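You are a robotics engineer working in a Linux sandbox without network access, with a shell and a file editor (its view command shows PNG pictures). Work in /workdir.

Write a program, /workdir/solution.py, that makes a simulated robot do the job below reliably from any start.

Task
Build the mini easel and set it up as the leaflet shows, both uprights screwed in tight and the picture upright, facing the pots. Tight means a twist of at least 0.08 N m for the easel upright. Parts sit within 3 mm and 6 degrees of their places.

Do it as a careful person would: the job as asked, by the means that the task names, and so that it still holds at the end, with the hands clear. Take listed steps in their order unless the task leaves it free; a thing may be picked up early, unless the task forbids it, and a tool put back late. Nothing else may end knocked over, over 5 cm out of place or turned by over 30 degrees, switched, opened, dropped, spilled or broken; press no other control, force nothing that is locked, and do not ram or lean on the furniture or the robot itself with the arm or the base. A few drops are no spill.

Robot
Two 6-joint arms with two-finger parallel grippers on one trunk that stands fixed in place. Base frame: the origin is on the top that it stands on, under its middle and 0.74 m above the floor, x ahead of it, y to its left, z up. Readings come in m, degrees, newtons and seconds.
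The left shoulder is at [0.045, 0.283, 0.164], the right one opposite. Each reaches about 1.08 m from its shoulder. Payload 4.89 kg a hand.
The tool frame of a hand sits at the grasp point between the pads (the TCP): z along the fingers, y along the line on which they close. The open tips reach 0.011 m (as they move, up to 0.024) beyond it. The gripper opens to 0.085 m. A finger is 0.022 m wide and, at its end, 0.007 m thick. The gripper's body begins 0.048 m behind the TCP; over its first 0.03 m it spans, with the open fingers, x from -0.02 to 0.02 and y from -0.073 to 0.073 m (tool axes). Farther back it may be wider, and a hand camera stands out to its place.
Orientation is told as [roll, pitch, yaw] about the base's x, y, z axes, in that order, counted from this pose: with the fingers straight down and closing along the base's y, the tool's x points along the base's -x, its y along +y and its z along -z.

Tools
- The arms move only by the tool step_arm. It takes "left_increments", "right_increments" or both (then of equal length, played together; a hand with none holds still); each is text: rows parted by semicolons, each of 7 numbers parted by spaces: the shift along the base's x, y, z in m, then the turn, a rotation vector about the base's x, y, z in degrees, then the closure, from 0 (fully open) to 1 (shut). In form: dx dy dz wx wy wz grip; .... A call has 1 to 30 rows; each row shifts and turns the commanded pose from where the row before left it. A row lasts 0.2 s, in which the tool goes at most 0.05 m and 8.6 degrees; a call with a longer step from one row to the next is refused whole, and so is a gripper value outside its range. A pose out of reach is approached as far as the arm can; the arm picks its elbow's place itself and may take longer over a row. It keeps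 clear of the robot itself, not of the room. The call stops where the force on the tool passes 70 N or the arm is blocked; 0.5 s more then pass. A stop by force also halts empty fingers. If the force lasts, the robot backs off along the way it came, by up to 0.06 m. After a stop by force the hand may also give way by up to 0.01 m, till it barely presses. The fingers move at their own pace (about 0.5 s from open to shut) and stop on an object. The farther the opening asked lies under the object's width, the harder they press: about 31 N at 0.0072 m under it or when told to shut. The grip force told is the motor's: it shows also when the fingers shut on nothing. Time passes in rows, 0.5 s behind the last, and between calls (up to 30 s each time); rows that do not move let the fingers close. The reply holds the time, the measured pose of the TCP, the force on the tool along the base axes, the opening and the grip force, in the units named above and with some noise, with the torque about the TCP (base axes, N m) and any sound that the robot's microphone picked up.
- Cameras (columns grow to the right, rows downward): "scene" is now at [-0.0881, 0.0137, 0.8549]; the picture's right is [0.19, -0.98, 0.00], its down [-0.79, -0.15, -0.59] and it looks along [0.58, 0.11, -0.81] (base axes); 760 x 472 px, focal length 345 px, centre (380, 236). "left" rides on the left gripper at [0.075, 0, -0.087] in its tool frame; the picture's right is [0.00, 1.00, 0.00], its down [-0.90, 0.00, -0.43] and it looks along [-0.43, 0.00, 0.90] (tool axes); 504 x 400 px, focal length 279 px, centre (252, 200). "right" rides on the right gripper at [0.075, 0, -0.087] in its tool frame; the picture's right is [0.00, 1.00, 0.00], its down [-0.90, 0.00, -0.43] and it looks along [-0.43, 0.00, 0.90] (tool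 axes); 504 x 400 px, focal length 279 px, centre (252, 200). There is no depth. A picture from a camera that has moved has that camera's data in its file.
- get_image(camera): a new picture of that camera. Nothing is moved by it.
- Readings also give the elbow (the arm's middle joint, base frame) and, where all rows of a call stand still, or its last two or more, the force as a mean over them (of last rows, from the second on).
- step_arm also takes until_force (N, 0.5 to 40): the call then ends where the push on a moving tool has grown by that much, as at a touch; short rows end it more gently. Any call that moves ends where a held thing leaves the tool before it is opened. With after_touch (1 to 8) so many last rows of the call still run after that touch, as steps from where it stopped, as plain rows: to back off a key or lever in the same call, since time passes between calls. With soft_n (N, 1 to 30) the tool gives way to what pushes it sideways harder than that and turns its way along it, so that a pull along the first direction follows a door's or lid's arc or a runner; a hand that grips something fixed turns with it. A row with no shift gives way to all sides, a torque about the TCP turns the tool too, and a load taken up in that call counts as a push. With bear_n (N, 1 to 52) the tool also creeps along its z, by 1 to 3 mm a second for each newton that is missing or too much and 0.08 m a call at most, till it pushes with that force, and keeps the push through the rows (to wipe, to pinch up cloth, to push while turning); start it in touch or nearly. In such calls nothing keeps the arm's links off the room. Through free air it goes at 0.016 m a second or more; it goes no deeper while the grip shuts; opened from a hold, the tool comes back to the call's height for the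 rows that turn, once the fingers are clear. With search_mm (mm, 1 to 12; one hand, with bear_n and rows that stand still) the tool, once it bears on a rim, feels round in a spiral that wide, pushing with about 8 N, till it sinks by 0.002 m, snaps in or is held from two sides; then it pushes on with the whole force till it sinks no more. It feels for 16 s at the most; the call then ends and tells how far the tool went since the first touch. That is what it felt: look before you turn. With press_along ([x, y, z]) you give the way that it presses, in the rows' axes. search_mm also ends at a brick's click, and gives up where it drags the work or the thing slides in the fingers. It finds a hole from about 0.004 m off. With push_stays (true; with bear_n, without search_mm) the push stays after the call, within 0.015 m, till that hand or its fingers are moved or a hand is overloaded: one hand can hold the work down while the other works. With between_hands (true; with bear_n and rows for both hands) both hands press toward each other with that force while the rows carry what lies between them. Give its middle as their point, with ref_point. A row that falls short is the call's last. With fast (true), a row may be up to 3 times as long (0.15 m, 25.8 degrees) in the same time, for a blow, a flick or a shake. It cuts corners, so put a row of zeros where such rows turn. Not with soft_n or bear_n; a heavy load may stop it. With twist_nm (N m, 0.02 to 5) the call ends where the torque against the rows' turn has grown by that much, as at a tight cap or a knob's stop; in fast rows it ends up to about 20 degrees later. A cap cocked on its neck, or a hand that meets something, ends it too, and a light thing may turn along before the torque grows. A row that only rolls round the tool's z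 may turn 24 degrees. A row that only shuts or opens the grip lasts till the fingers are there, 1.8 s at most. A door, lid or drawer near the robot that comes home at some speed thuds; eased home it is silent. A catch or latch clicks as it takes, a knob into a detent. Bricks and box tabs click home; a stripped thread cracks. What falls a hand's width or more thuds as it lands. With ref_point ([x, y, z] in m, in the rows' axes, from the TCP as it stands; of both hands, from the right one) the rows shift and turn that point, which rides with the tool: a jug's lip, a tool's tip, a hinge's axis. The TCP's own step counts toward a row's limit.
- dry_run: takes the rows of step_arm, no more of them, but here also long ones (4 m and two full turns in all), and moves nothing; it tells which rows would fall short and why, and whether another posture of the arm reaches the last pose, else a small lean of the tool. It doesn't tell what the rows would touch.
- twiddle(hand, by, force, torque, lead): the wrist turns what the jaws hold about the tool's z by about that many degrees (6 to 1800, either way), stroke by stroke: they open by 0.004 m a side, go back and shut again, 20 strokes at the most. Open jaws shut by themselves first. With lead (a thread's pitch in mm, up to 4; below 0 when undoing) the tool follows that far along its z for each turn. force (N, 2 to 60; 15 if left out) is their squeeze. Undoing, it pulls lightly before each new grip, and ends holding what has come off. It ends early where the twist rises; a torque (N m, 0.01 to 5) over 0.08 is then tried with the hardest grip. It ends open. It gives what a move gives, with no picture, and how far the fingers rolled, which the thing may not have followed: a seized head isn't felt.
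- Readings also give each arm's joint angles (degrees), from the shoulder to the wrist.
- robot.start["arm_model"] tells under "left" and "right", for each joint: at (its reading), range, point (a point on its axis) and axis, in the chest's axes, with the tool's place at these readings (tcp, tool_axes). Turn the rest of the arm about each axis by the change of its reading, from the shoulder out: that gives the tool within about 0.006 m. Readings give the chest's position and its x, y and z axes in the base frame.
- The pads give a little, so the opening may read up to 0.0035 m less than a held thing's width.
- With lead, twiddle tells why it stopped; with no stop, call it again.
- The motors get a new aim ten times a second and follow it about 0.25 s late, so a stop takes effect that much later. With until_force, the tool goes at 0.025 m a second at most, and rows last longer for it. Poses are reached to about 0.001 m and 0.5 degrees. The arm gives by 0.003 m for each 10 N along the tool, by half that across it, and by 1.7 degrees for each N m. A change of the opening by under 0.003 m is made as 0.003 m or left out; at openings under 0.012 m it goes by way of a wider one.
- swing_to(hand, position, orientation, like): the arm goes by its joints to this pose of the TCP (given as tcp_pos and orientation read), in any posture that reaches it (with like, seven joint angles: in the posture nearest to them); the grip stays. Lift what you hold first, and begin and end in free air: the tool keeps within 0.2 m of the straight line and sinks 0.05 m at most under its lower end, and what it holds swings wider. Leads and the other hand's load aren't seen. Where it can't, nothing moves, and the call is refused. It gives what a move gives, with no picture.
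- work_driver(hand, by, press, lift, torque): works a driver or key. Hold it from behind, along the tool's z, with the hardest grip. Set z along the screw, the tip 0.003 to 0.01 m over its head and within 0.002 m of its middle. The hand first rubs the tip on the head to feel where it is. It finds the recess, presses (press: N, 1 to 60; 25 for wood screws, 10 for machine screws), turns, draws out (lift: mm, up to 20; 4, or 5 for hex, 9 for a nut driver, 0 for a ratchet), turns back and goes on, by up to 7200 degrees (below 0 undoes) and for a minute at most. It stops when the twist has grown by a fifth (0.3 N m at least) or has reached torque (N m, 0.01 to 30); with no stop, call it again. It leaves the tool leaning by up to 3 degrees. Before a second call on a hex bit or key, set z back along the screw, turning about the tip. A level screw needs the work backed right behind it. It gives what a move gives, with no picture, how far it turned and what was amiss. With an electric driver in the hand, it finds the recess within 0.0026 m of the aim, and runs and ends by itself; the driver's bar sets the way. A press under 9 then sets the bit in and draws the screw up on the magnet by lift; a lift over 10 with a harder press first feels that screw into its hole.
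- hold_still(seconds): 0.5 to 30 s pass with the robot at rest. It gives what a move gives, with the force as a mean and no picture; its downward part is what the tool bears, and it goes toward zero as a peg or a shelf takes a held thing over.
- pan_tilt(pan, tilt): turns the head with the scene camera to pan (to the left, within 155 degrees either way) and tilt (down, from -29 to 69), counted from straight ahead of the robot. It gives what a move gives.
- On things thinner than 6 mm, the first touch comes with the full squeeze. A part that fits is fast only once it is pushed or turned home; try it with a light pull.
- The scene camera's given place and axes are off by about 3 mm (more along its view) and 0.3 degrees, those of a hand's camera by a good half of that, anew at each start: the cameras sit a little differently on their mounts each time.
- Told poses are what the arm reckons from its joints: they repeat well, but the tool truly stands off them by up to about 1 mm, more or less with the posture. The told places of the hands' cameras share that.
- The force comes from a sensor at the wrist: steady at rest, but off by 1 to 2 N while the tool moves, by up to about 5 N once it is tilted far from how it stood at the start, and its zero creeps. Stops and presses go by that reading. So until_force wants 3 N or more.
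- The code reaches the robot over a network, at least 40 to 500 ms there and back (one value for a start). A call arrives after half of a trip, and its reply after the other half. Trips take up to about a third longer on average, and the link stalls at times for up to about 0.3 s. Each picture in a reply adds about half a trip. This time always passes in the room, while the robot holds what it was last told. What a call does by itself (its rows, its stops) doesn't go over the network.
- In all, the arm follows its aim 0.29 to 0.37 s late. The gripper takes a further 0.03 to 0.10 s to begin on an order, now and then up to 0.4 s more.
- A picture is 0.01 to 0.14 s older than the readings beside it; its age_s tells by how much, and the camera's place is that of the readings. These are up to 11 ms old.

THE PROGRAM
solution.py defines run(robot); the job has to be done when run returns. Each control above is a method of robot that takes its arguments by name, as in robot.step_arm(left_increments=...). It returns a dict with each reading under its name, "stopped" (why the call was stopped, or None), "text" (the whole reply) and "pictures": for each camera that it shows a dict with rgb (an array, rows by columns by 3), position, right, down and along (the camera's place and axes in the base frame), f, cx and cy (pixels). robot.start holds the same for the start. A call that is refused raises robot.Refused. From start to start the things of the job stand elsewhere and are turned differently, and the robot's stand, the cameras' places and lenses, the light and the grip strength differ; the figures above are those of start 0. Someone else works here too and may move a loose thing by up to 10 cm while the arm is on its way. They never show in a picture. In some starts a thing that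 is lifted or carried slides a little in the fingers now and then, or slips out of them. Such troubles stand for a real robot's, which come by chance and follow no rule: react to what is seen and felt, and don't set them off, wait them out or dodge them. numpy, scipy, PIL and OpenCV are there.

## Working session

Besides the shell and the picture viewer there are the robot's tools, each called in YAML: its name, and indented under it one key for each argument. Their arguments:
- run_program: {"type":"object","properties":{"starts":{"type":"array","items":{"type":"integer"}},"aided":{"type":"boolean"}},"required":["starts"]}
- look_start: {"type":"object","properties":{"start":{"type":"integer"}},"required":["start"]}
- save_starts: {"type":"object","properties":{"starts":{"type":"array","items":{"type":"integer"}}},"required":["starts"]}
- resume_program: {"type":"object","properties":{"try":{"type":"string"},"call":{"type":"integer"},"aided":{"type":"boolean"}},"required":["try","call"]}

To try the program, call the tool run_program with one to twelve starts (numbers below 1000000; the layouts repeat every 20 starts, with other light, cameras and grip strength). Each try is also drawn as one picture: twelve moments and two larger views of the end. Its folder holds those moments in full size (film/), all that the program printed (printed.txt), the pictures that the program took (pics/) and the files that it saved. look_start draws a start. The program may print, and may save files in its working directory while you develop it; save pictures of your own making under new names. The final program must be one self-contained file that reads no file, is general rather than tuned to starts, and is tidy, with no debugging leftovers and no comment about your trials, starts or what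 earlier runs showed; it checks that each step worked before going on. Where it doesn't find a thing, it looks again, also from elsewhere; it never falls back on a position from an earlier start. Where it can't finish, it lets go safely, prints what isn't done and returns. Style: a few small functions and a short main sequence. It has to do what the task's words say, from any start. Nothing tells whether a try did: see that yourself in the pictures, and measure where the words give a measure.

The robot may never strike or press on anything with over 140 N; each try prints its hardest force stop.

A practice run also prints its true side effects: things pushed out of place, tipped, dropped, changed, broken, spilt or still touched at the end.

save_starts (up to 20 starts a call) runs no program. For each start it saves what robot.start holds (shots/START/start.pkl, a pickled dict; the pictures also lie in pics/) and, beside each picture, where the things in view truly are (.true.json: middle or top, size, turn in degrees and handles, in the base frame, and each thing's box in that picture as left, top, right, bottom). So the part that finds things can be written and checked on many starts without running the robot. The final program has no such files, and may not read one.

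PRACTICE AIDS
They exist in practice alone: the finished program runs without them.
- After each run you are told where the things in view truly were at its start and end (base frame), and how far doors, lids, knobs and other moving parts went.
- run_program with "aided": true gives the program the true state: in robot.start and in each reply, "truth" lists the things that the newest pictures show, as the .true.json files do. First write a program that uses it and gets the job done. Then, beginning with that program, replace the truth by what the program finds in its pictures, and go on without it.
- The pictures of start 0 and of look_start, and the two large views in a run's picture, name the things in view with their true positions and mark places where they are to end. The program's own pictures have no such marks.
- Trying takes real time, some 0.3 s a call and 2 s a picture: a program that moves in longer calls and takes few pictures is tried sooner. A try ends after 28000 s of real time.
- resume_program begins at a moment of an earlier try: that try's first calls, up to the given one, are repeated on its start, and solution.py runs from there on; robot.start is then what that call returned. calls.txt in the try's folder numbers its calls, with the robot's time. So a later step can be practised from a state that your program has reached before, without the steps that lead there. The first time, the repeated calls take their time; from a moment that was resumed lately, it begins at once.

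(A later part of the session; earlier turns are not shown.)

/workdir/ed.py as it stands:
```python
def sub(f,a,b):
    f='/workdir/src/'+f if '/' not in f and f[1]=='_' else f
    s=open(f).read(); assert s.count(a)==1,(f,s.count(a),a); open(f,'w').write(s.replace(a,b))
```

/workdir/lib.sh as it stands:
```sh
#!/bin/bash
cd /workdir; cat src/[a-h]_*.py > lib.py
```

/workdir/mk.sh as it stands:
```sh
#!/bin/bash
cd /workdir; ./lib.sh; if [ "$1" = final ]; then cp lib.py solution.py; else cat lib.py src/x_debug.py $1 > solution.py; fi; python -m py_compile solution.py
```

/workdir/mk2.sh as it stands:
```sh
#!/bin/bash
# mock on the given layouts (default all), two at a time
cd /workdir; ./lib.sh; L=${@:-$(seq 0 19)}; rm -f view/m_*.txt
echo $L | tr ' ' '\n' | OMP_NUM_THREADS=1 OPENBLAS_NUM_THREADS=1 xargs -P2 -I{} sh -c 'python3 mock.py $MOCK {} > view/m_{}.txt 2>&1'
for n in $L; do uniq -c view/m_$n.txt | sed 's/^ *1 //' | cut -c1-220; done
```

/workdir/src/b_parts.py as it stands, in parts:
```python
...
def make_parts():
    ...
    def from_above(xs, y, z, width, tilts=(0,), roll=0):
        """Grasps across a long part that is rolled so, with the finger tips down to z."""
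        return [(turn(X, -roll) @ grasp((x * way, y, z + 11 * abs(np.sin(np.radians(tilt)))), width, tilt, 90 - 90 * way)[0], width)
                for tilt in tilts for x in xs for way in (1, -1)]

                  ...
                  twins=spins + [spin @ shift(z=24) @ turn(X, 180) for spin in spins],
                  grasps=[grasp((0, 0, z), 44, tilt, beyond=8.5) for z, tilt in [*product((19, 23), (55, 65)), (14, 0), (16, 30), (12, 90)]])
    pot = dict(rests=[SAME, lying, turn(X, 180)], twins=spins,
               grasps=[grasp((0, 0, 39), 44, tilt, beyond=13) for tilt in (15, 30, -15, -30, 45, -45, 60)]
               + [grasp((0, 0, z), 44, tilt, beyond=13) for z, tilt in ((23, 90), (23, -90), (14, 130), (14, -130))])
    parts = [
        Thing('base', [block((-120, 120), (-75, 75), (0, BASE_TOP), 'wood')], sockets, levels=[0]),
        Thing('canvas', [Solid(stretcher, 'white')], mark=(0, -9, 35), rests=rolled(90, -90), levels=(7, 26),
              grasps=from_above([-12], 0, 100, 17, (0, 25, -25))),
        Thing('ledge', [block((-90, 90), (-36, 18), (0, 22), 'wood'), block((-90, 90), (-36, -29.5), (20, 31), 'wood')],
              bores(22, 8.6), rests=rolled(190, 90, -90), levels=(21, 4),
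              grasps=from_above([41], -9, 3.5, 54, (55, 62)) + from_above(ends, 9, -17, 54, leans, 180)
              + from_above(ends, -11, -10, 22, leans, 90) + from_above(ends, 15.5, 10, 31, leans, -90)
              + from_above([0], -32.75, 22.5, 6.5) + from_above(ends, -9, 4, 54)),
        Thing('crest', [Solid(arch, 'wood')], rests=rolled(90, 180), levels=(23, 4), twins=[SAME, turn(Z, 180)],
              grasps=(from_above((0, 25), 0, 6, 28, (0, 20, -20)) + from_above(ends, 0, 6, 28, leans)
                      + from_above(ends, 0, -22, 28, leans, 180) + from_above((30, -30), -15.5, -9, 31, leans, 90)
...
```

```bash
cd /workdir; python3 - <<'EOF'
from ed import sub
sub('b_parts.py',"grasps=from_above([-12], 0, 100, 17, (0, 25, -25))),","grasps=from_above([-12], 0, 78, 17, (0, 15, 25)) + from_above([-12], 0, 100, 17, (0, 25, -25))),")
EOF
cat mock.py | sed -n 1,57p; ./mk2.sh 2>&1 | tail -40
```

```text
"""kinematic mock: perception replaced by the truth"""
import sys,time,traceback
from dv2 import *
NAMES={'posy':'canvas','clamp':'clamp','crest':'crest','beaker':'beaker','tub':'tub','collar':'collar','ledge':'ledge','upright':'upright','base':'base'}
LEAF=pickle.load(open('view/leaf.pkl','rb'))
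def true_poses(n,P):
    out={'leaflet':LEAF[n][0]};cnt={}
    for t in layout(n):
        k=[v for a,v in NAMES.items() if a in t['name'] and 'board' not in t['name']]
        if not k: continue
        k=k[0]
        if k in('collar','upright'): cnt[k]=cnt.get(k,0)+1; k+=' %d'%cnt[k]
        R=turn(Z,t['yaw']) if 'upright' not in k else turn(Z,t['yaw']+90)@turn(Y,90)
        if t['tilt']>60 and 'upright' not in k: R=R@turn(Y,90)
        c=1000*np.array(t['centre'])
        if k=='clamp' and t['tilt']<12 and c[2]<13: R=R@turn(X,-9); c[2]=9.5
        out[k]=shift(*c)@R@shift(*-P[k].middle)
    return out
class Mock:
    class Refused(Exception): pass
    def __init__(s,n):
        s.start=pickle.load(open(f'shots/{n}/start.pkl','rb')); s.st=dict(s.start); s.t=0; s.n=0; s.calls=0; s.w=0; s.pull=0
    def step_arm(s,**kw):
        s.calls+=1
        for a in ('left','right'):
            if a+'_increments' in kw:
                for row in kw[a+'_increments'].split(';'):
                    r=np.array(row.split(),float); assert norm(r[:3])<=0.05 and norm(r[3:6])<=8.6,r
                    s.st[a+'_tcp_pos']=np.array(s.st[a+'_tcp_pos'])+r[:3]
                    s.st[a+'_orientation']=(Rotation.from_rotvec(r[3:6],degrees=True)*Rotation.from_euler('xyz',s.st[a+'_orientation'],degrees=True)).as_euler('xyz',degrees=True); s.t+=max(0.2,norm(r[:3])/0.025*('until_force' in kw))
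                    s.st[a+'_opening']=0.085*(1-r[6]) if r[6]<1 else s.w/1000
        s.pull=-5 if 'bear_n' in kw or s.pull==-5 and len(kw)==1 else 0
        s.t+=0.8; s.st['stopped']=None; return dict(s.st)
    def hold_still(s,seconds): s.t+=seconds; return dict(s.st,left_wrist_force=[0,0,s.pull],right_wrist_force=[0,0,s.pull])
    def twiddle(s,**k): s.t+=90; s.pull=0; s.st[k['hand']+'_opening']=0.025; return dict(s.st,stopped='the twist')
class V:
    def __init__(s,arm): s.camera=arm.pose@arm.eye if arm else SAME
    def without(s,*a): pass
def go(n,verbose=False):
    m=Mock(n); T=true_poses(n,make_parts()); t0=time.time(); notes=[]
    def picture(s,arm=None): m.n+=1; m.t+=0.4; return V(arm)
    def search(s,thing,views): thing.pose=T.get(thing.name)
    S.Bench.picture=picture; S.Bench.search=search; S.fit=lambda *a,**k:(1,1); S.refine=lambda *a,**k:(1,1); S.table_edge=lambda v:LEAF[n][1]
    S.spot=lambda *a:[]; lv=[0]
    def touch(a,h): a.line(h); lv[0]-=1; return lv[0]
    S.touch=touch
    if 'nomove' in sys.argv: S.cramped=lambda b:False
    def take(s,thing,width):
        m.w=width; z=s.pose[:3,2]; notes.append('%s:%s%d'%(thing.name[:4],s.name[0],angle(z,-Z))); return TAKE(s,thing,width)
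    S.Arm.take=take
    try: S.run(m)
    except Exception: traceback.print_exc()
    print('==',n,'t %d pics %d calls %d cpu %d'%(m.t,m.n,m.calls,time.time()-t0),' '.join(notes),flush=True)
TAKE=S.Arm.take
if __name__=='__main__':
    for n in sys.argv[1:]:
        if n.isdigit(): go(int(n))
== 0 t 938 pics 102 calls 237 cpu 23 leaf:l29 upri:r0 upri:l47 upri:r0 upri:l47 coll:r55 coll:l55 ledg:r0 canv:l0 clam:l0 cres:l0 beak:l30 tub:l44 leaf:l29
The easel is built.
== 1 t 908 pics 102 calls 233 cpu 22 leaf:l29 upri:r0 upri:l47 upri:r0 upri:l47 coll:r64 coll:r55 ledg:r61 canv:l0 clam:l8 cres:l0 beak:l14 tub:l30 leaf:l29
The easel is built.
== 2 t 935 pics 102 calls 237 cpu 23 leaf:l29 upri:r0 upri:l47 upri:r0 upri:l47 coll:r55 coll:l55 ledg:r61 canv:l0 clam:l0 cres:l0 beak:l14 tub:l29 leaf:l29
The easel is built.
== 3 t 904 pics 102 calls 231 cpu 20 leaf:l29 upri:r0 upri:l47 upri:r0 upri:l47 coll:r54 coll:r54 ledg:r62 canv:l0 clam:l8 cres:l0 beak:l29 tub:l29 leaf:l29
The easel is built.
== 4 t 857 pics 94 calls 216 cpu 18 upri:r0 upri:l47 upri:r0 upri:l47 coll:r54 coll:l54 ledg:r0 canv:l0 clam:l8 cres:l0 beak:l29 tub:l29
The easel is built.
== 5 t 917 pics 102 calls 232 cpu 22 leaf:l29 upri:r0 upri:l47 upri:r0 upri:l47 coll:r65 coll:r54 ledg:r61 canv:l0 clam:l0 cres:l0 beak:l15 tub:l29 leaf:l29
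The easel is built.
== 6 t 911 pics 102 calls 232 cpu 27 leaf:l29 upri:r0 upri:l47 upri:r0 upri:l47 coll:r65 coll:r54 ledg:r62 canv:l0 clam:l0 cres:l0 beak:l30 tub:l44 leaf:l29
The easel is built.
== 7 t 911 pics 96 calls 227 cpu 24 upri:r0 upri:l47 upri:r0 upri:l47 coll:r54 coll:r0 coll:l58 ledg:r0 canv:l0 clam:l0 cres:l0 beak:l29 tub:l30
The easel is built.
== 8 t 910 pics 102 calls 233 cpu 23 leaf:l29 upri:r0 upri:l47 upri:r0 upri:l47 coll:r54 coll:r54 ledg:r62 canv:l0 clam:l0 cres:l0 beak:l15 tub:l29 leaf:l29
The easel is built.
== 9 t 871 pics 94 calls 217 cpu 25 upri:r0 upri:l47 upri:r0 upri:l47 coll:r55 coll:r54 ledg:r0 canv:l0 clam:l0 cres:l0 beak:l15 tub:l30
The easel is built.
== 10 t 918 pics 102 calls 234 cpu 27 leaf:l29 upri:r0 upri:l47 upri:r0 upri:l47 coll:r65 coll:r54 ledg:r62 canv:l0 clam:l9 cres:l0 beak:l14 tub:l15 leaf:l30
The easel is built.
== 11 t 898 pics 94 calls 223 cpu 21 upri:r0 upri:l47 upri:r0 upri:l47 coll:r54 coll:r55 ledg:r61 canv:l0 clam:l9 cres:l0 beak:l14 tub:l29
The easel is built.
== 12 t 915 pics 102 calls 235 cpu 22 leaf:l29 upri:r0 upri:l47 upri:r0 upri:l47 coll:r65 coll:r54 ledg:r62 canv:l0 clam:l0 cres:l0 beak:l29 tub:l29 leaf:l29
The easel is built.
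== 13 t 880 pics 94 calls 217 cpu 21 upri:r0 upri:l47 upri:r0 upri:l47 coll:r55 coll:l64 ledg:r0 canv:l0 clam:l9 cres:l0 beak:l29 tub:l30
The easel is built.
== 14 t 959 pics 104 calls 246 cpu 23 leaf:l29 upri:r0 upri:l47 upri:r0 upri:l47 coll:r0 coll:l62 coll:r55 ledg:r0 canv:l0 clam:l9 cres:l0 beak:l29 tub:l29 leaf:l29
The easel is built.
== 15 t 903 pics 102 calls 231 cpu 21 leaf:l29 upri:r0 upri:l47 upri:r0 upri:l47 coll:l55 coll:r55 ledg:r0 canv:l0 clam:l0 cres:l0 beak:l14 tub:l30 leaf:l29
The easel is built.
== 16 t 911 pics 102 calls 232 cpu 21 leaf:l29 upri:r0 upri:l47 upri:r0 upri:l47 coll:r54 coll:r55 ledg:r62 canv:l0 clam:l9 cres:l0 beak:l29 tub:l29 leaf:l29
The easel is built.
== 17 t 914 pics 102 calls 234 cpu 22 leaf:l29 upri:r0 upri:l47 upri:r0 upri:l47 coll:r55 coll:r54 ledg:r62 canv:l0 clam:l0 cres:l0 beak:l29 tub:l29 leaf:l29
install: the left arm has no free way
The easel is built.
== 18 t 912 pics 105 calls 238 cpu 54 leaf:l29 upri:r0 upri:l47 upri:r0 upri:l47 coll:r54 coll:r54 ledg:l54 canv:l0 clam:l0 cres:l0 beak:r14 tub:l15 leaf:l29
The easel is built.
== 19 t 931 pics 102 calls 238 cpu 22 leaf:l29 upri:r0 upri:l47 upri:r0 upri:l47 coll:r54 coll:l54 ledg:r62 canv:l0 clam:l0 cres:l0 beak:l29 tub:l30 leaf:l29
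```

```bash
cd /workdir; ./mk.sh
```

```text
(no output)
```

run_program:
  starts: [200,201,202,203,204,205,206,207,208,209,210,211]

```text
start 200: the program ran to its end; ended at 1089 s after 358 calls; force stops 0; side effects: none; picture: runs/028_start200/film.png
truly, at the start (base frame, m): easel base middle [0.508, 0.068, 0.013], turned -1.0 degrees; spacer collar middle [0.568, -0.069, 0.018], turned 71.0 degrees; spacer collar middle [0.506, -0.41, 0.012], turned 162.0 degrees; canvas ledge middle [0.506, -0.183, 0.035], turned 177.0 degrees; posy study canvas middle [0.432, 0.369, 0.074], turned 96.0 degrees; canvas clamp middle [0.606, 0.249, 0.015], turned -1.0 degrees; arched crest rail middle [0.574, 0.381, 0.037], turned -174.0 degrees; rinsing beaker middle [0.51, 0.458, 0.037], turned 96.0 degrees; paint tub middle [0.319, 0.494, 0.023], turned -36.0 degrees; easel upright middle [0.5, -0.297, 0.025], turned 87.0 degrees; easel upright middle [0.503, -0.249, 0.025], turned 87.0 degrees; mini easel leaflet middle [0.202, 0.144, 0.133], turned 96.0 degrees; upright rest board middle [0.505, -0.196, 0.013], turned 87.0 degrees; canvas rest board middle [0.539, 0.381, 0.013], turned 96.0 degrees
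truly, at the end (base frame, m): easel base middle [0.509, 0.073, 0.013], turned -1.0 degrees; spacer collar middle [0.564, 0.117, 0.038], turned -155.0 degrees; spacer collar middle [0.455, 0.119, 0.038], turned 8.0 degrees; canvas ledge middle [0.51, 0.109, 0.066], turned -2.0 degrees; posy study canvas middle [0.51, 0.099, 0.137], turned -1.0 degrees; canvas clamp middle [0.51, 0.106, 0.204], turned -2.0 degrees; arched crest rail middle [0.51, 0.118, 0.252], turned 178.0 degrees; rinsing beaker middle [0.432, 0.034, 0.044], turned 111.0 degrees; paint tub middle [0.582, 0.032, 0.039], turned 176.0 degrees; easel upright middle [0.455, 0.119, 0.134], turned 131.0 degrees; easel upright middle [0.565, 0.117, 0.134], turned 131.0 degrees; upright rest board middle [0.505, -0.196, 0.013], turned 87.0 degrees; canvas rest board middle [0.539, 0.381, 0.013], turned 96.0 degrees
The easel is built.
calls 358 time 1088.6 cpu 175

start 201: the program ran to its end; ended at 2417 s after 576 calls; force stops 0; side effects: none; picture: runs/028_start201/film.png
truly, at the start (base frame, m): easel base middle [0.507, -0.022, 0.013], turned 88.0 degrees; spacer collar middle [0.58, -0.237, 0.021], turned 103.0 degrees; spacer collar middle [0.494, -0.23, 0.021], turned -144.0 degrees; canvas ledge middle [0.484, -0.332, 0.035], turned -177.0 degrees; posy study canvas middle [0.407, 0.24, 0.074], turned 90.0 degrees; canvas clamp middle [0.389, 0.055, 0.009], turned -90.0 degrees; arched crest rail middle [0.55, 0.237, 0.037], turned 180.0 degrees; rinsing beaker middle [0.495, 0.32, 0.037], turned 90.0 degrees; paint tub middle [0.483, 0.405, 0.023], turned -168.0 degrees; easel upright middle [0.491, -0.446, 0.025], turned 93.0 degrees; easel upright middle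 [0.488, -0.398, 0.025], turned 93.0 degrees; canvas rest board middle [0.515, 0.24, 0.013], turned 90.0 degrees; upright rest board middle [0.485, -0.345, 0.013], turned 93.0 degrees
truly, at the end (base frame, m): easel base middle [0.502, -0.02, 0.013], turned 86.0 degrees; spacer collar middle [0.452, -0.072, 0.038], turned -36.0 degrees; spacer collar middle [0.46, 0.038, 0.038], turned 124.0 degrees; canvas ledge middle [0.465, -0.016, 0.066], turned 87.0 degrees; posy study canvas middle [0.476, -0.017, 0.137], turned 87.0 degrees; canvas clamp middle [0.469, -0.017, 0.204], turned 86.0 degrees; arched crest rail middle [0.457, -0.017, 0.252], turned 86.0 degrees; rinsing beaker middle [0.537, -0.097, 0.044], turned -96.0 degrees; paint tub middle [0.547, 0.052, 0.039], turned 36.0 degrees; easel upright middle [0.453, -0.072, 0.134], turned 112.0 degrees; easel upright middle [0.46, 0.038, 0.134], turned 113.0 degrees; upright rest board middle [0.485, -0.345, 0.013], turned 93.0 degrees; canvas rest board middle [0.515, 0.24, 0.013], turned 90.0 degrees
install: the collar 1 slipped out of the fingers
install: the fingers missed the clamp
install: the fingers missed the clamp
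install: the fingers missed the clamp
install: the fingers missed the clamp
The easel is built.
calls 576 time 2416.3 cpu 1083

start 202: the program ran to its end; ended at 1146 s after 359 calls; force stops 0; side effects: none; picture: runs/028_start202/film.png
truly, at the start (base frame, m): easel base middle [0.512, -0.012, 0.013], turned 100.0 degrees; spacer collar middle [0.444, -0.495, 0.012], turned 30.0 degrees; spacer collar middle [0.374, -0.109, 0.012], turned 96.0 degrees; canvas ledge middle [0.511, -0.277, 0.035], turned -179.0 degrees; posy study canvas middle [0.403, 0.279, 0.074], turned 96.0 degrees; canvas clamp middle [0.554, 0.207, 0.023], turned 6.0 degrees; arched crest rail middle [0.546, 0.29, 0.037], turned -174.0 degrees; rinsing beaker middle [0.483, 0.367, 0.037], turned 96.0 degrees; paint tub middle [0.659, 0.366, 0.029], turned -132.0 degrees; easel upright middle [0.513, -0.391, 0.025], turned 91.0 degrees; easel upright middle [0.512, -0.343, 0.025], turned 91.0 degrees; canvas rest board middle [0.511, 0.289, 0.013], turned 96.0 degrees; upright rest board middle [0.511, -0.29, 0.013], turned 91.0 degrees; mini easel leaflet middle [0.191, -0.06, 0.133], turned 98.0 degrees
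truly, at the end (base frame, m): easel base middle [0.509, -0.011, 0.013], turned 99.0 degrees; spacer collar middle [0.474, -0.073, 0.038], turned -13.0 degrees; spacer collar middle [0.456, 0.037, 0.038], turned -135.0 degrees; canvas ledge middle [0.474, -0.017, 0.066], turned 99.0 degrees; posy study canvas middle [0.483, -0.014, 0.137], turned 99.0 degrees; canvas clamp middle [0.476, -0.016, 0.204], turned 99.0 degrees; arched crest rail middle [0.465, -0.018, 0.252], turned 99.0 degrees; rinsing beaker middle [0.56, -0.079, 0.044], turned -92.0 degrees; paint tub middle [0.538, 0.069, 0.039], turned 88.0 degrees; easel upright middle [0.473, -0.072, 0.134], turned 112.0 degrees; easel upright middle [0.456, 0.036, 0.134], turned 125.0 degrees; canvas rest board middle [0.511, 0.289, 0.013], turned 96.0 degrees; upright rest board middle [0.511, -0.29, 0.013], turned 91.0 degrees
The easel is built.
calls 359 time 1145.6 cpu 180

start 203: the program ran to its end; ended at 1432 s after 474 calls; force stops 0; side effects: none; picture: runs/028_start203/film.png
truly, at the start (base frame, m): easel base middle [0.449, -0.059, 0.013], turned 99.0 degrees; spacer collar middle [0.599, -0.145, 0.012], turned -151.0 degrees; spacer collar middle [0.417, -0.23, 0.021], turned 166.0 degrees; canvas ledge middle [0.515, -0.327, 0.035], turned 180.0 degrees; posy study canvas middle [0.407, 0.24, 0.074], turned 90.0 degrees; canvas clamp middle [0.657, 0.048, 0.009], turned 81.0 degrees; arched crest rail middle [0.55, 0.237, 0.037], turned 180.0 degrees; rinsing beaker middle [0.466, 0.304, 0.037], turned 63.0 degrees; paint tub middle [0.569, 0.329, 0.032], turned 96.0 degrees; easel upright middle [0.515, -0.442, 0.025], turned 90.0 degrees; easel upright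 middle [0.515, -0.394, 0.025], turned 90.0 degrees; canvas rest board middle [0.515, 0.24, 0.013], turned 90.0 degrees; upright rest board middle [0.515, -0.34, 0.013], turned 90.0 degrees
truly, at the end (base frame, m): easel base middle [0.445, -0.057, 0.013], turned 95.0 degrees; spacer collar middle [0.405, -0.117, 0.038], turned 11.0 degrees; spacer collar middle [0.395, -0.007, 0.038], turned -168.0 degrees; canvas ledge middle [0.409, -0.061, 0.066], turned 95.0 degrees; posy study canvas middle [0.419, -0.06, 0.137], turned 95.0 degrees; canvas clamp middle [0.412, -0.061, 0.204], turned 95.0 degrees; arched crest rail middle [0.4, -0.062, 0.252], turned 96.0 degrees; rinsing beaker middle [0.491, -0.128, 0.044], turned -75.0 degrees; paint tub middle [0.478, 0.022, 0.039], turned -27.0 degrees; easel upright middle [0.405, -0.116, 0.134], turned 101.0 degrees; easel upright middle [0.394, -0.007, 0.134], turned 113.0 degrees; upright rest board middle [0.515, -0.34, 0.013], turned 90.0 degrees; canvas rest board middle [0.515, 0.24, 0.013], turned 90.0 degrees
install: the collar 1 slipped out of the fingers
install: the canvas is not where it was
install: the canvas is not where it was
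install: the tub slipped out of the fingers
The easel is built.
calls 474 time 1431.4 cpu 369

start 204: the program ran to its end; ended at 1097 s after 346 calls; force stops 0; side effects: none; picture: runs/028_start204/film.png
truly, at the start (base frame, m): easel base middle [0.444, 0.006, 0.013], turned 90.0 degrees; spacer collar middle [0.652, -0.009, 0.012], turned -45.0 degrees; spacer collar middle [0.621, -0.108, 0.012], turned 179.0 degrees; canvas ledge middle [0.515, -0.277, 0.035], turned 180.0 degrees; posy study canvas middle [0.444, 0.294, 0.074], turned 92.0 degrees; canvas clamp middle [0.695, 0.41, 0.011], turned 105.0 degrees; arched crest rail middle [0.587, 0.296, 0.037], turned -178.0 degrees; rinsing beaker middle [0.515, 0.368, 0.037], turned -118.0 degrees; paint tub middle [0.635, 0.128, 0.023], turned 67.0 degrees; easel upright middle [0.515, -0.392, 0.025], turned 90.0 degrees; easel upright middle [0.515, -0.344, 0.025], turned 90.0 degrees; upright rest board middle [0.515, -0.29, 0.013], turned 90.0 degrees; canvas rest board middle [0.552, 0.298, 0.013], turned 92.0 degrees; mini easel leaflet middle [0.213, -0.017, 0.133], turned 96.0 degrees
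truly, at the end (base frame, m): easel base middle [0.441, 0.007, 0.013], turned 89.0 degrees; spacer collar middle [0.397, 0.062, 0.038], turned -118.0 degrees; spacer collar middle [0.396, -0.047, 0.038], turned -82.0 degrees; canvas ledge middle [0.406, 0.008, 0.066], turned 90.0 degrees; posy study canvas middle [0.416, 0.008, 0.137], turned 89.0 degrees; canvas clamp middle [0.408, 0.008, 0.204], turned 90.0 degrees; arched crest rail middle [0.396, 0.007, 0.252], turned 89.0 degrees; rinsing beaker middle [0.48, -0.068, 0.044], turned 74.0 degrees; paint tub middle [0.482, 0.082, 0.039], turned -50.0 degrees; easel upright middle [0.397, 0.063, 0.134], turned 118.0 degrees; easel upright middle [0.396, -0.047, 0.134], turned 99.0 degrees; canvas rest board middle [0.552, 0.298, 0.013], turned 92.0 degrees; upright rest board middle [0.515, -0.289, 0.013], turned 90.0 degrees
install: the crest slipped out of the fingers
The easel is built.
calls 346 time 1097.2 cpu 176

start 205: the program ran to its end; ended at 1118 s after 354 calls; force stops 0; side effects: none; picture: runs/028_start205/film.png
truly, at the start (base frame, m): easel base middle [0.498, -0.08, 0.013], turned 91.0 degrees; spacer collar middle [0.626, -0.073, 0.012], turned -154.0 degrees; spacer collar middle [0.591, -0.269, 0.021], turned -72.0 degrees; canvas ledge middle [0.525, -0.384, 0.035], turned -171.0 degrees; posy study canvas middle [0.376, 0.209, 0.074], turned 82.0 degrees; canvas clamp middle [0.506, 0.104, 0.023], turned -8.0 degrees; arched crest rail middle [0.517, 0.187, 0.037], turned 172.0 degrees; rinsing beaker middle [0.518, 0.277, 0.037], turned 172.0 degrees; paint tub middle [0.648, 0.394, 0.023], turned -10.0 degrees; easel upright middle [0.543, -0.496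, 0.025], turned 99.0 degrees; easel upright middle [0.536, -0.449, 0.025], turned 99.0 degrees; canvas rest board middle [0.483, 0.195, 0.013], turned 82.0 degrees; upright rest board middle [0.527, -0.396, 0.013], turned 99.0 degrees; mini easel leaflet middle [0.208, -0.068, 0.133], turned 92.0 degrees
truly, at the end (base frame, m): easel base middle [0.494, -0.081, 0.013], turned 90.0 degrees; spacer collar middle [0.45, -0.026, 0.038], turned -36.0 degrees; spacer collar middle [0.449, -0.136, 0.038], turned -147.0 degrees; canvas ledge middle [0.458, -0.081, 0.066], turned 89.0 degrees; posy study canvas middle [0.468, -0.081, 0.137], turned 90.0 degrees; canvas clamp middle [0.461, -0.081, 0.204], turned 90.0 degrees; arched crest rail middle [0.449, -0.08, 0.252], turned 90.0 degrees; rinsing beaker middle [0.534, -0.156, 0.044], turned -5.0 degrees; paint tub middle [0.535, -0.006, 0.039], turned -159.0 degrees; easel upright middle [0.449, -0.136, 0.134], turned 103.0 degrees; easel upright middle [0.449, -0.026, 0.134], turned 114.0 degrees; upright rest board middle [0.527, -0.396, 0.013], turned 99.0 degrees; canvas rest board middle [0.483, 0.195, 0.013], turned 82.0 degrees
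The easel is built.
calls 354 time 1117.6 cpu 181

start 206: the program ran to its end; ended at 1356 s after 466 calls; force stops 0; side effects: none; picture: runs/028_start206/film.png
truly, at the start (base frame, m): easel base middle [0.444, -0.048, 0.013], turned 92.0 degrees; spacer collar middle [0.409, -0.498, 0.012], turned -92.0 degrees; spacer collar middle [0.579, -0.011, 0.012], turned 6.0 degrees; canvas ledge middle [0.465, -0.327, 0.035], turned -180.0 degrees; posy study canvas middle [0.378, 0.256, 0.074], turned 88.0 degrees; canvas clamp middle [0.524, 0.131, 0.02], turned -176.0 degrees; arched crest rail middle [0.521, 0.248, 0.037], turned 178.0 degrees; rinsing beaker middle [0.435, 0.328, 0.037], turned -1.0 degrees; paint tub middle [0.235, 0.319, 0.023], turned -4.0 degrees; easel upright middle [0.466, -0.441, 0.025], turned 90.0 degrees; easel upright middle [0.466, -0.393, 0.025], turned 90.0 degrees; canvas rest board middle [0.486, 0.252, 0.013], turned 88.0 degrees; upright rest board middle [0.465, -0.34, 0.013], turned 90.0 degrees; mini easel leaflet middle [0.175, -0.075, 0.133], turned 93.0 degrees
truly, at the end (base frame, m): easel base middle [0.438, -0.045, 0.013], turned 91.0 degrees; spacer collar middle [0.394, -0.1, 0.038], turned -125.0 degrees; spacer collar middle [0.392, 0.01, 0.038], turned 140.0 degrees; canvas ledge middle [0.403, -0.045, 0.066], turned 91.0 degrees; posy study canvas middle [0.412, -0.046, 0.137], turned 91.0 degrees; canvas clamp middle [0.404, -0.046, 0.204], turned 91.0 degrees; arched crest rail middle [0.393, -0.047, 0.252], turned -89.0 degrees; rinsing beaker middle [0.479, -0.12, 0.044], turned 178.0 degrees; paint tub middle [0.478, 0.031, 0.039], turned 9.0 degrees; easel upright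 middle [0.394, -0.101, 0.134], turned 112.0 degrees; easel upright middle [0.392, 0.009, 0.134], turned 112.0 degrees; canvas rest board middle [0.486, 0.253, 0.013], turned 88.0 degrees; upright rest board middle [0.465, -0.34, 0.013], turned 90.0 degrees; mini easel leaflet middle [0.169, -0.075, 0.133], turned 93.0 degrees
install: the collar 1 slipped out of the fingers
install: the crest slipped out of the fingers
install: the crest slipped out of the fingers
install: the crest slipped out of the fingers
install: the tub slipped out of the fingers
The easel is built.
calls 466 time 1355.6 cpu 263

start 207: the program ran to its end; ended at 1103 s after 465 calls; force stops 0; side effects: none; picture: runs/028_start207/film.png
truly, at the start (base frame, m): easel base middle [0.512, -0.018, 0.013], turned 95.0 degrees; spacer collar middle [0.371, -0.095, 0.012], turned 155.0 degrees; spacer collar middle [0.653, 0.009, 0.012], turned 105.0 degrees; canvas ledge middle [0.519, -0.283, 0.035], turned -174.0 degrees; posy study canvas middle [0.429, 0.301, 0.074], turned 88.0 degrees; canvas clamp middle [0.655, 0.442, 0.012], turned 31.0 degrees; arched crest rail middle [0.572, 0.293, 0.037], turned 178.0 degrees; rinsing beaker middle [0.519, 0.378, 0.037], turned 88.0 degrees; paint tub middle [0.671, 0.123, 0.023], turned -1.0 degrees; easel upright middle [0.53, -0.397, 0.025], turned 96.0 degrees; easel upright middle [0.526, -0.349, 0.025], turned 96.0 degrees; upright rest board middle [0.52, -0.296, 0.013], turned 96.0 degrees; canvas rest board middle [0.537, 0.297, 0.013], turned 88.0 degrees; mini easel leaflet middle [0.208, -0.032, 0.133], turned 93.0 degrees
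truly, at the end (base frame, m): easel base middle [0.511, -0.018, 0.013], turned 95.0 degrees; spacer collar middle [0.371, -0.095, 0.012], turned 155.0 degrees; spacer collar middle [0.653, 0.009, 0.012], turned 105.0 degrees; canvas ledge middle [0.518, -0.282, 0.035], turned -174.0 degrees; posy study canvas middle [0.429, 0.301, 0.074], turned 88.0 degrees; canvas clamp middle [0.655, 0.442, 0.012], turned 31.0 degrees; arched crest rail middle [0.572, 0.293, 0.037], turned 178.0 degrees; rinsing beaker middle [0.519, 0.378, 0.037], turned 88.0 degrees; paint tub middle [0.671, 0.123, 0.023], turned -1.0 degrees; easel upright middle [0.47, -0.076, 0.134], turned 106.0 degrees; easel upright middle [0.455, -0.071, 0.034], turned 164.0 degrees; canvas rest board middle [0.537, 0.297, 0.013], turned 88.0 degrees; upright rest board middle [0.52, -0.295, 0.013], turned 96.0 degrees
install: the upright 1 does not get tight
install: no grasp of the upright 2 has room
install: no grasp of the upright 2 has room
install: no grasp of the upright 2 has room
install: no grasp of the upright 2 has room
install: no grasp of the upright 2 has room
install: no grasp of the upright 2 has room
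install: no grasp of the upright 2 has room
install: no grasp of the upright 2 has room
install: no grasp of the upright 2 has room
install: no grasp of the upright 2 has room
Gave up, because no grasp of the upright 2 has room. Not in place: upright 2, collar 1, collar 2, ledge, canvas, clamp, crest, beaker, tub.
calls 465 time 1102.7 cpu 312

start 208: the program ran to its end; ended at 1310 s after 386 calls; force stops 0; side effects: none; picture: runs/028_start208/film.png
truly, at the start (base frame, m): easel base middle [0.495, -0.1, 0.013], turned 90.0 degrees; spacer collar middle [0.464, -0.284, 0.021], turned 2.0 degrees; spacer collar middle [0.636, -0.087, 0.012], turned -36.0 degrees; canvas ledge middle [0.511, -0.383, 0.035], turned 173.0 degrees; posy study canvas middle [0.407, 0.19, 0.074], turned 90.0 degrees; canvas clamp middle [0.596, 0.093, 0.023], turned 21.0 degrees; arched crest rail middle [0.55, 0.187, 0.037], turned 180.0 degrees; rinsing beaker middle [0.525, 0.276, 0.037], turned -95.0 degrees; paint tub middle [0.49, 0.361, 0.023], turned 27.0 degrees; easel upright middle [0.499, -0.496, 0.025], turned 83.0 degrees; easel upright middle [0.504, -0.448, 0.025], turned 83.0 degrees; canvas rest board middle [0.515, 0.19, 0.013], turned 90.0 degrees; upright rest board middle [0.51, -0.395, 0.013], turned 83.0 degrees; mini easel leaflet middle [0.215, -0.106, 0.133], turned 93.0 degrees
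truly, at the end (base frame, m): easel base middle [0.492, -0.099, 0.013], turned 89.0 degrees; spacer collar middle [0.448, -0.043, 0.038], turned 38.0 degrees; spacer collar middle [0.447, -0.154, 0.038], turned 27.0 degrees; canvas ledge middle [0.456, -0.099, 0.066], turned 89.0 degrees; posy study canvas middle [0.466, -0.099, 0.137], turned 89.0 degrees; canvas clamp middle [0.459, -0.099, 0.204], turned 89.0 degrees; arched crest rail middle [0.447, -0.098, 0.252], turned 89.0 degrees; rinsing beaker middle [0.531, -0.176, 0.044], turned 86.0 degrees; paint tub middle [0.533, -0.025, 0.039], turned 153.0 degrees; easel upright middle [0.446, -0.154, 0.134], turned 110.0 degrees; easel upright middle [0.448, -0.044, 0.134], turned 124.0 degrees; upright rest board middle [0.51, -0.395, 0.013], turned 83.0 degrees; canvas rest board middle [0.515, 0.19, 0.013], turned 90.0 degrees
install: the crest slipped out of the fingers
install: the tub slipped out of the fingers
The easel is built.
calls 386 time 1308.9 cpu 196

start 209: the program ran to its end; ended at 1080 s after 342 calls; force stops 0; side effects: none; picture: runs/028_start209/film.png
truly, at the start (base frame, m): easel base middle [0.476, -0.022, 0.013], turned -88.0 degrees; spacer collar middle [0.589, -0.497, 0.012], turned 136.0 degrees; spacer collar middle [0.634, -0.101, 0.012], turned -50.0 degrees; canvas ledge middle [0.516, -0.282, 0.035], turned 177.0 degrees; posy study canvas middle [0.407, 0.29, 0.074], turned 90.0 degrees; canvas clamp middle [0.642, 0.209, 0.018], turned -1.0 degrees; arched crest rail middle [0.55, 0.287, 0.037], turned 180.0 degrees; rinsing beaker middle [0.462, 0.386, 0.037], turned -175.0 degrees; paint tub middle [0.602, 0.092, 0.023], turned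 149.0 degrees; easel upright middle [0.51, -0.396, 0.025], turned 87.0 degrees; easel upright middle [0.513, -0.348, 0.025], turned 87.0 degrees; canvas rest board middle [0.515, 0.29, 0.013], turned 90.0 degrees; upright rest board middle [0.516, -0.295, 0.013], turned 87.0 degrees; mini easel leaflet middle [0.236, 0.003, 0.133], turned 85.0 degrees
truly, at the end (base frame, m): easel base middle [0.476, -0.022, 0.013], turned -88.0 degrees; canvas ledge middle [0.512, -0.021, 0.066], turned -88.0 degrees; posy study canvas middle [0.501, -0.02, 0.137], turned -88.0 degrees; canvas clamp middle [0.509, -0.02, 0.204], turned -88.0 degrees; arched crest rail middle [0.521, -0.02, 0.252], turned 92.0 degrees; rinsing beaker middle [0.433, 0.051, 0.044], turned 176.0 degrees; paint tub middle [0.438, -0.099, 0.039], turned -91.0 degrees; easel upright middle [0.519, 0.035, 0.134], turned 121.0 degrees; easel upright middle [0.523, -0.075, 0.134], turned 105.0 degrees; upright rest board middle [0.516, -0.295, 0.013], turned 87.0 degrees; canvas rest board middle [0.515, 0.29, 0.013], turned 90.0 degrees
The easel is built.
calls 342 time 1079.8 cpu 178

start 210: the program ran to its end; ended at 1276 s after 390 calls; force stops 0; side effects: none; picture: runs/028_start210/film.png
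truly, at the start (base frame, m): easel base middle [0.554, -0.033, 0.013], turned 66.0 degrees; spacer collar middle [0.358, -0.215, 0.017], turned 179.0 degrees; spacer collar middle [0.576, -0.259, 0.021], turned -75.0 degrees; canvas ledge middle [0.515, -0.327, 0.035], turned 180.0 degrees; posy study canvas middle [0.386, 0.25, 0.074], turned 94.0 degrees; canvas clamp middle [0.59, 0.416, 0.011], turned -120.0 degrees; arched crest rail middle [0.529, 0.258, 0.037], turned -176.0 degrees; rinsing beaker middle [0.469, 0.319, 0.037], turned -60.0 degrees; paint tub middle [0.396, 0.388, 0.028], turned -80.0 degrees; easel upright middle [0.515, -0.442, 0.025], turned 90.0 degrees; easel upright middle [0.515, -0.394, 0.025], turned 90.0 degrees; canvas rest board middle [0.494, 0.258, 0.013], turned 94.0 degrees; upright rest board middle [0.515, -0.34, 0.013], turned 90.0 degrees
truly, at the end (base frame, m): easel base middle [0.551, -0.031, 0.013], turned 65.0 degrees; spacer collar middle [0.487, -0.063, 0.038], turned 87.0 degrees; spacer collar middle [0.532, 0.037, 0.038], turned 103.0 degrees; canvas ledge middle [0.519, -0.016, 0.066], turned 65.0 degrees; posy study canvas middle [0.527, -0.021, 0.137], turned 65.0 degrees; canvas clamp middle [0.52, -0.018, 0.204], turned 65.0 degrees; arched crest rail middle [0.51, -0.013, 0.252], turned 65.0 degrees; rinsing beaker middle [0.557, -0.116, 0.044], turned 163.0 degrees; paint tub middle [0.619, 0.021, 0.039], turned 62.0 degrees; easel upright middle [0.487, -0.063, 0.134], turned 110.0 degrees; easel upright middle [0.533, 0.037, 0.134], turned 125.0 degrees; upright rest board middle [0.515, -0.34, 0.013], turned 90.0 degrees; canvas rest board middle [0.494, 0.258, 0.013], turned 94.0 degrees
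install: the fingers missed the clamp
install: the beaker slipped out of the fingers
The easel is built.
calls 390 time 1275.7 cpu 220

start 211: the program ran to its end; ended at 1264 s after 354 calls; force stops 0; side effects: none; picture: runs/028_start211/film.png
truly, at the start (base frame, m): easel base middle [0.495, -0.06, 0.013], turned 93.0 degrees; spacer collar middle [0.463, -0.526, 0.012], turned -23.0 degrees; spacer collar middle [0.524, -0.22, 0.02], turned -88.0 degrees; canvas ledge middle [0.52, -0.331, 0.035], turned 177.0 degrees; posy study canvas middle [0.375, 0.236, 0.074], turned 89.0 degrees; canvas clamp middle [0.647, -0.024, 0.006], turned 58.0 degrees; arched crest rail middle [0.518, 0.231, 0.037], turned 179.0 degrees; rinsing beaker middle [0.464, 0.315, 0.037], turned 89.0 degrees; paint tub middle [0.364, 0.445, 0.023], turned 135.0 degrees; easel upright middle [0.515, -0.445, 0.025], turned 87.0 degrees; easel upright middle [0.517, -0.397, 0.025], turned 87.0 degrees; canvas rest board middle [0.483, 0.234, 0.013], turned 89.0 degrees; upright rest board middle [0.519, -0.344, 0.013], turned 87.0 degrees; mini easel leaflet middle [0.19, -0.002, 0.133], turned 88.0 degrees
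truly, at the end (base frame, m): easel base middle [0.492, -0.058, 0.013], turned 92.0 degrees; spacer collar middle [0.449, -0.115, 0.038], turned -34.0 degrees; spacer collar middle [0.444, -0.005, 0.038], turned 64.0 degrees; canvas ledge middle [0.456, -0.059, 0.066], turned 92.0 degrees; posy study canvas middle [0.465, -0.059, 0.137], turned 92.0 degrees; canvas clamp middle [0.458, -0.06, 0.204], turned 92.0 degrees; arched crest rail middle [0.447, -0.061, 0.252], turned 92.0 degrees; rinsing beaker middle [0.535, -0.132, 0.044], turned -87.0 degrees; paint tub middle [0.529, 0.019, 0.039], turned -88.0 degrees; easel upright middle [0.449, -0.115, 0.134], turned 103.0 degrees; easel upright middle [0.445, -0.005, 0.134], turned 105.0 degrees; upright rest board middle [0.519, -0.344, 0.013], turned 87.0 degrees; canvas rest board middle [0.483, 0.234, 0.013], turned 89.0 degrees
install: the ledge slipped out of the fingers
The easel is built.
calls 354 time 1263.9 cpu 214
```

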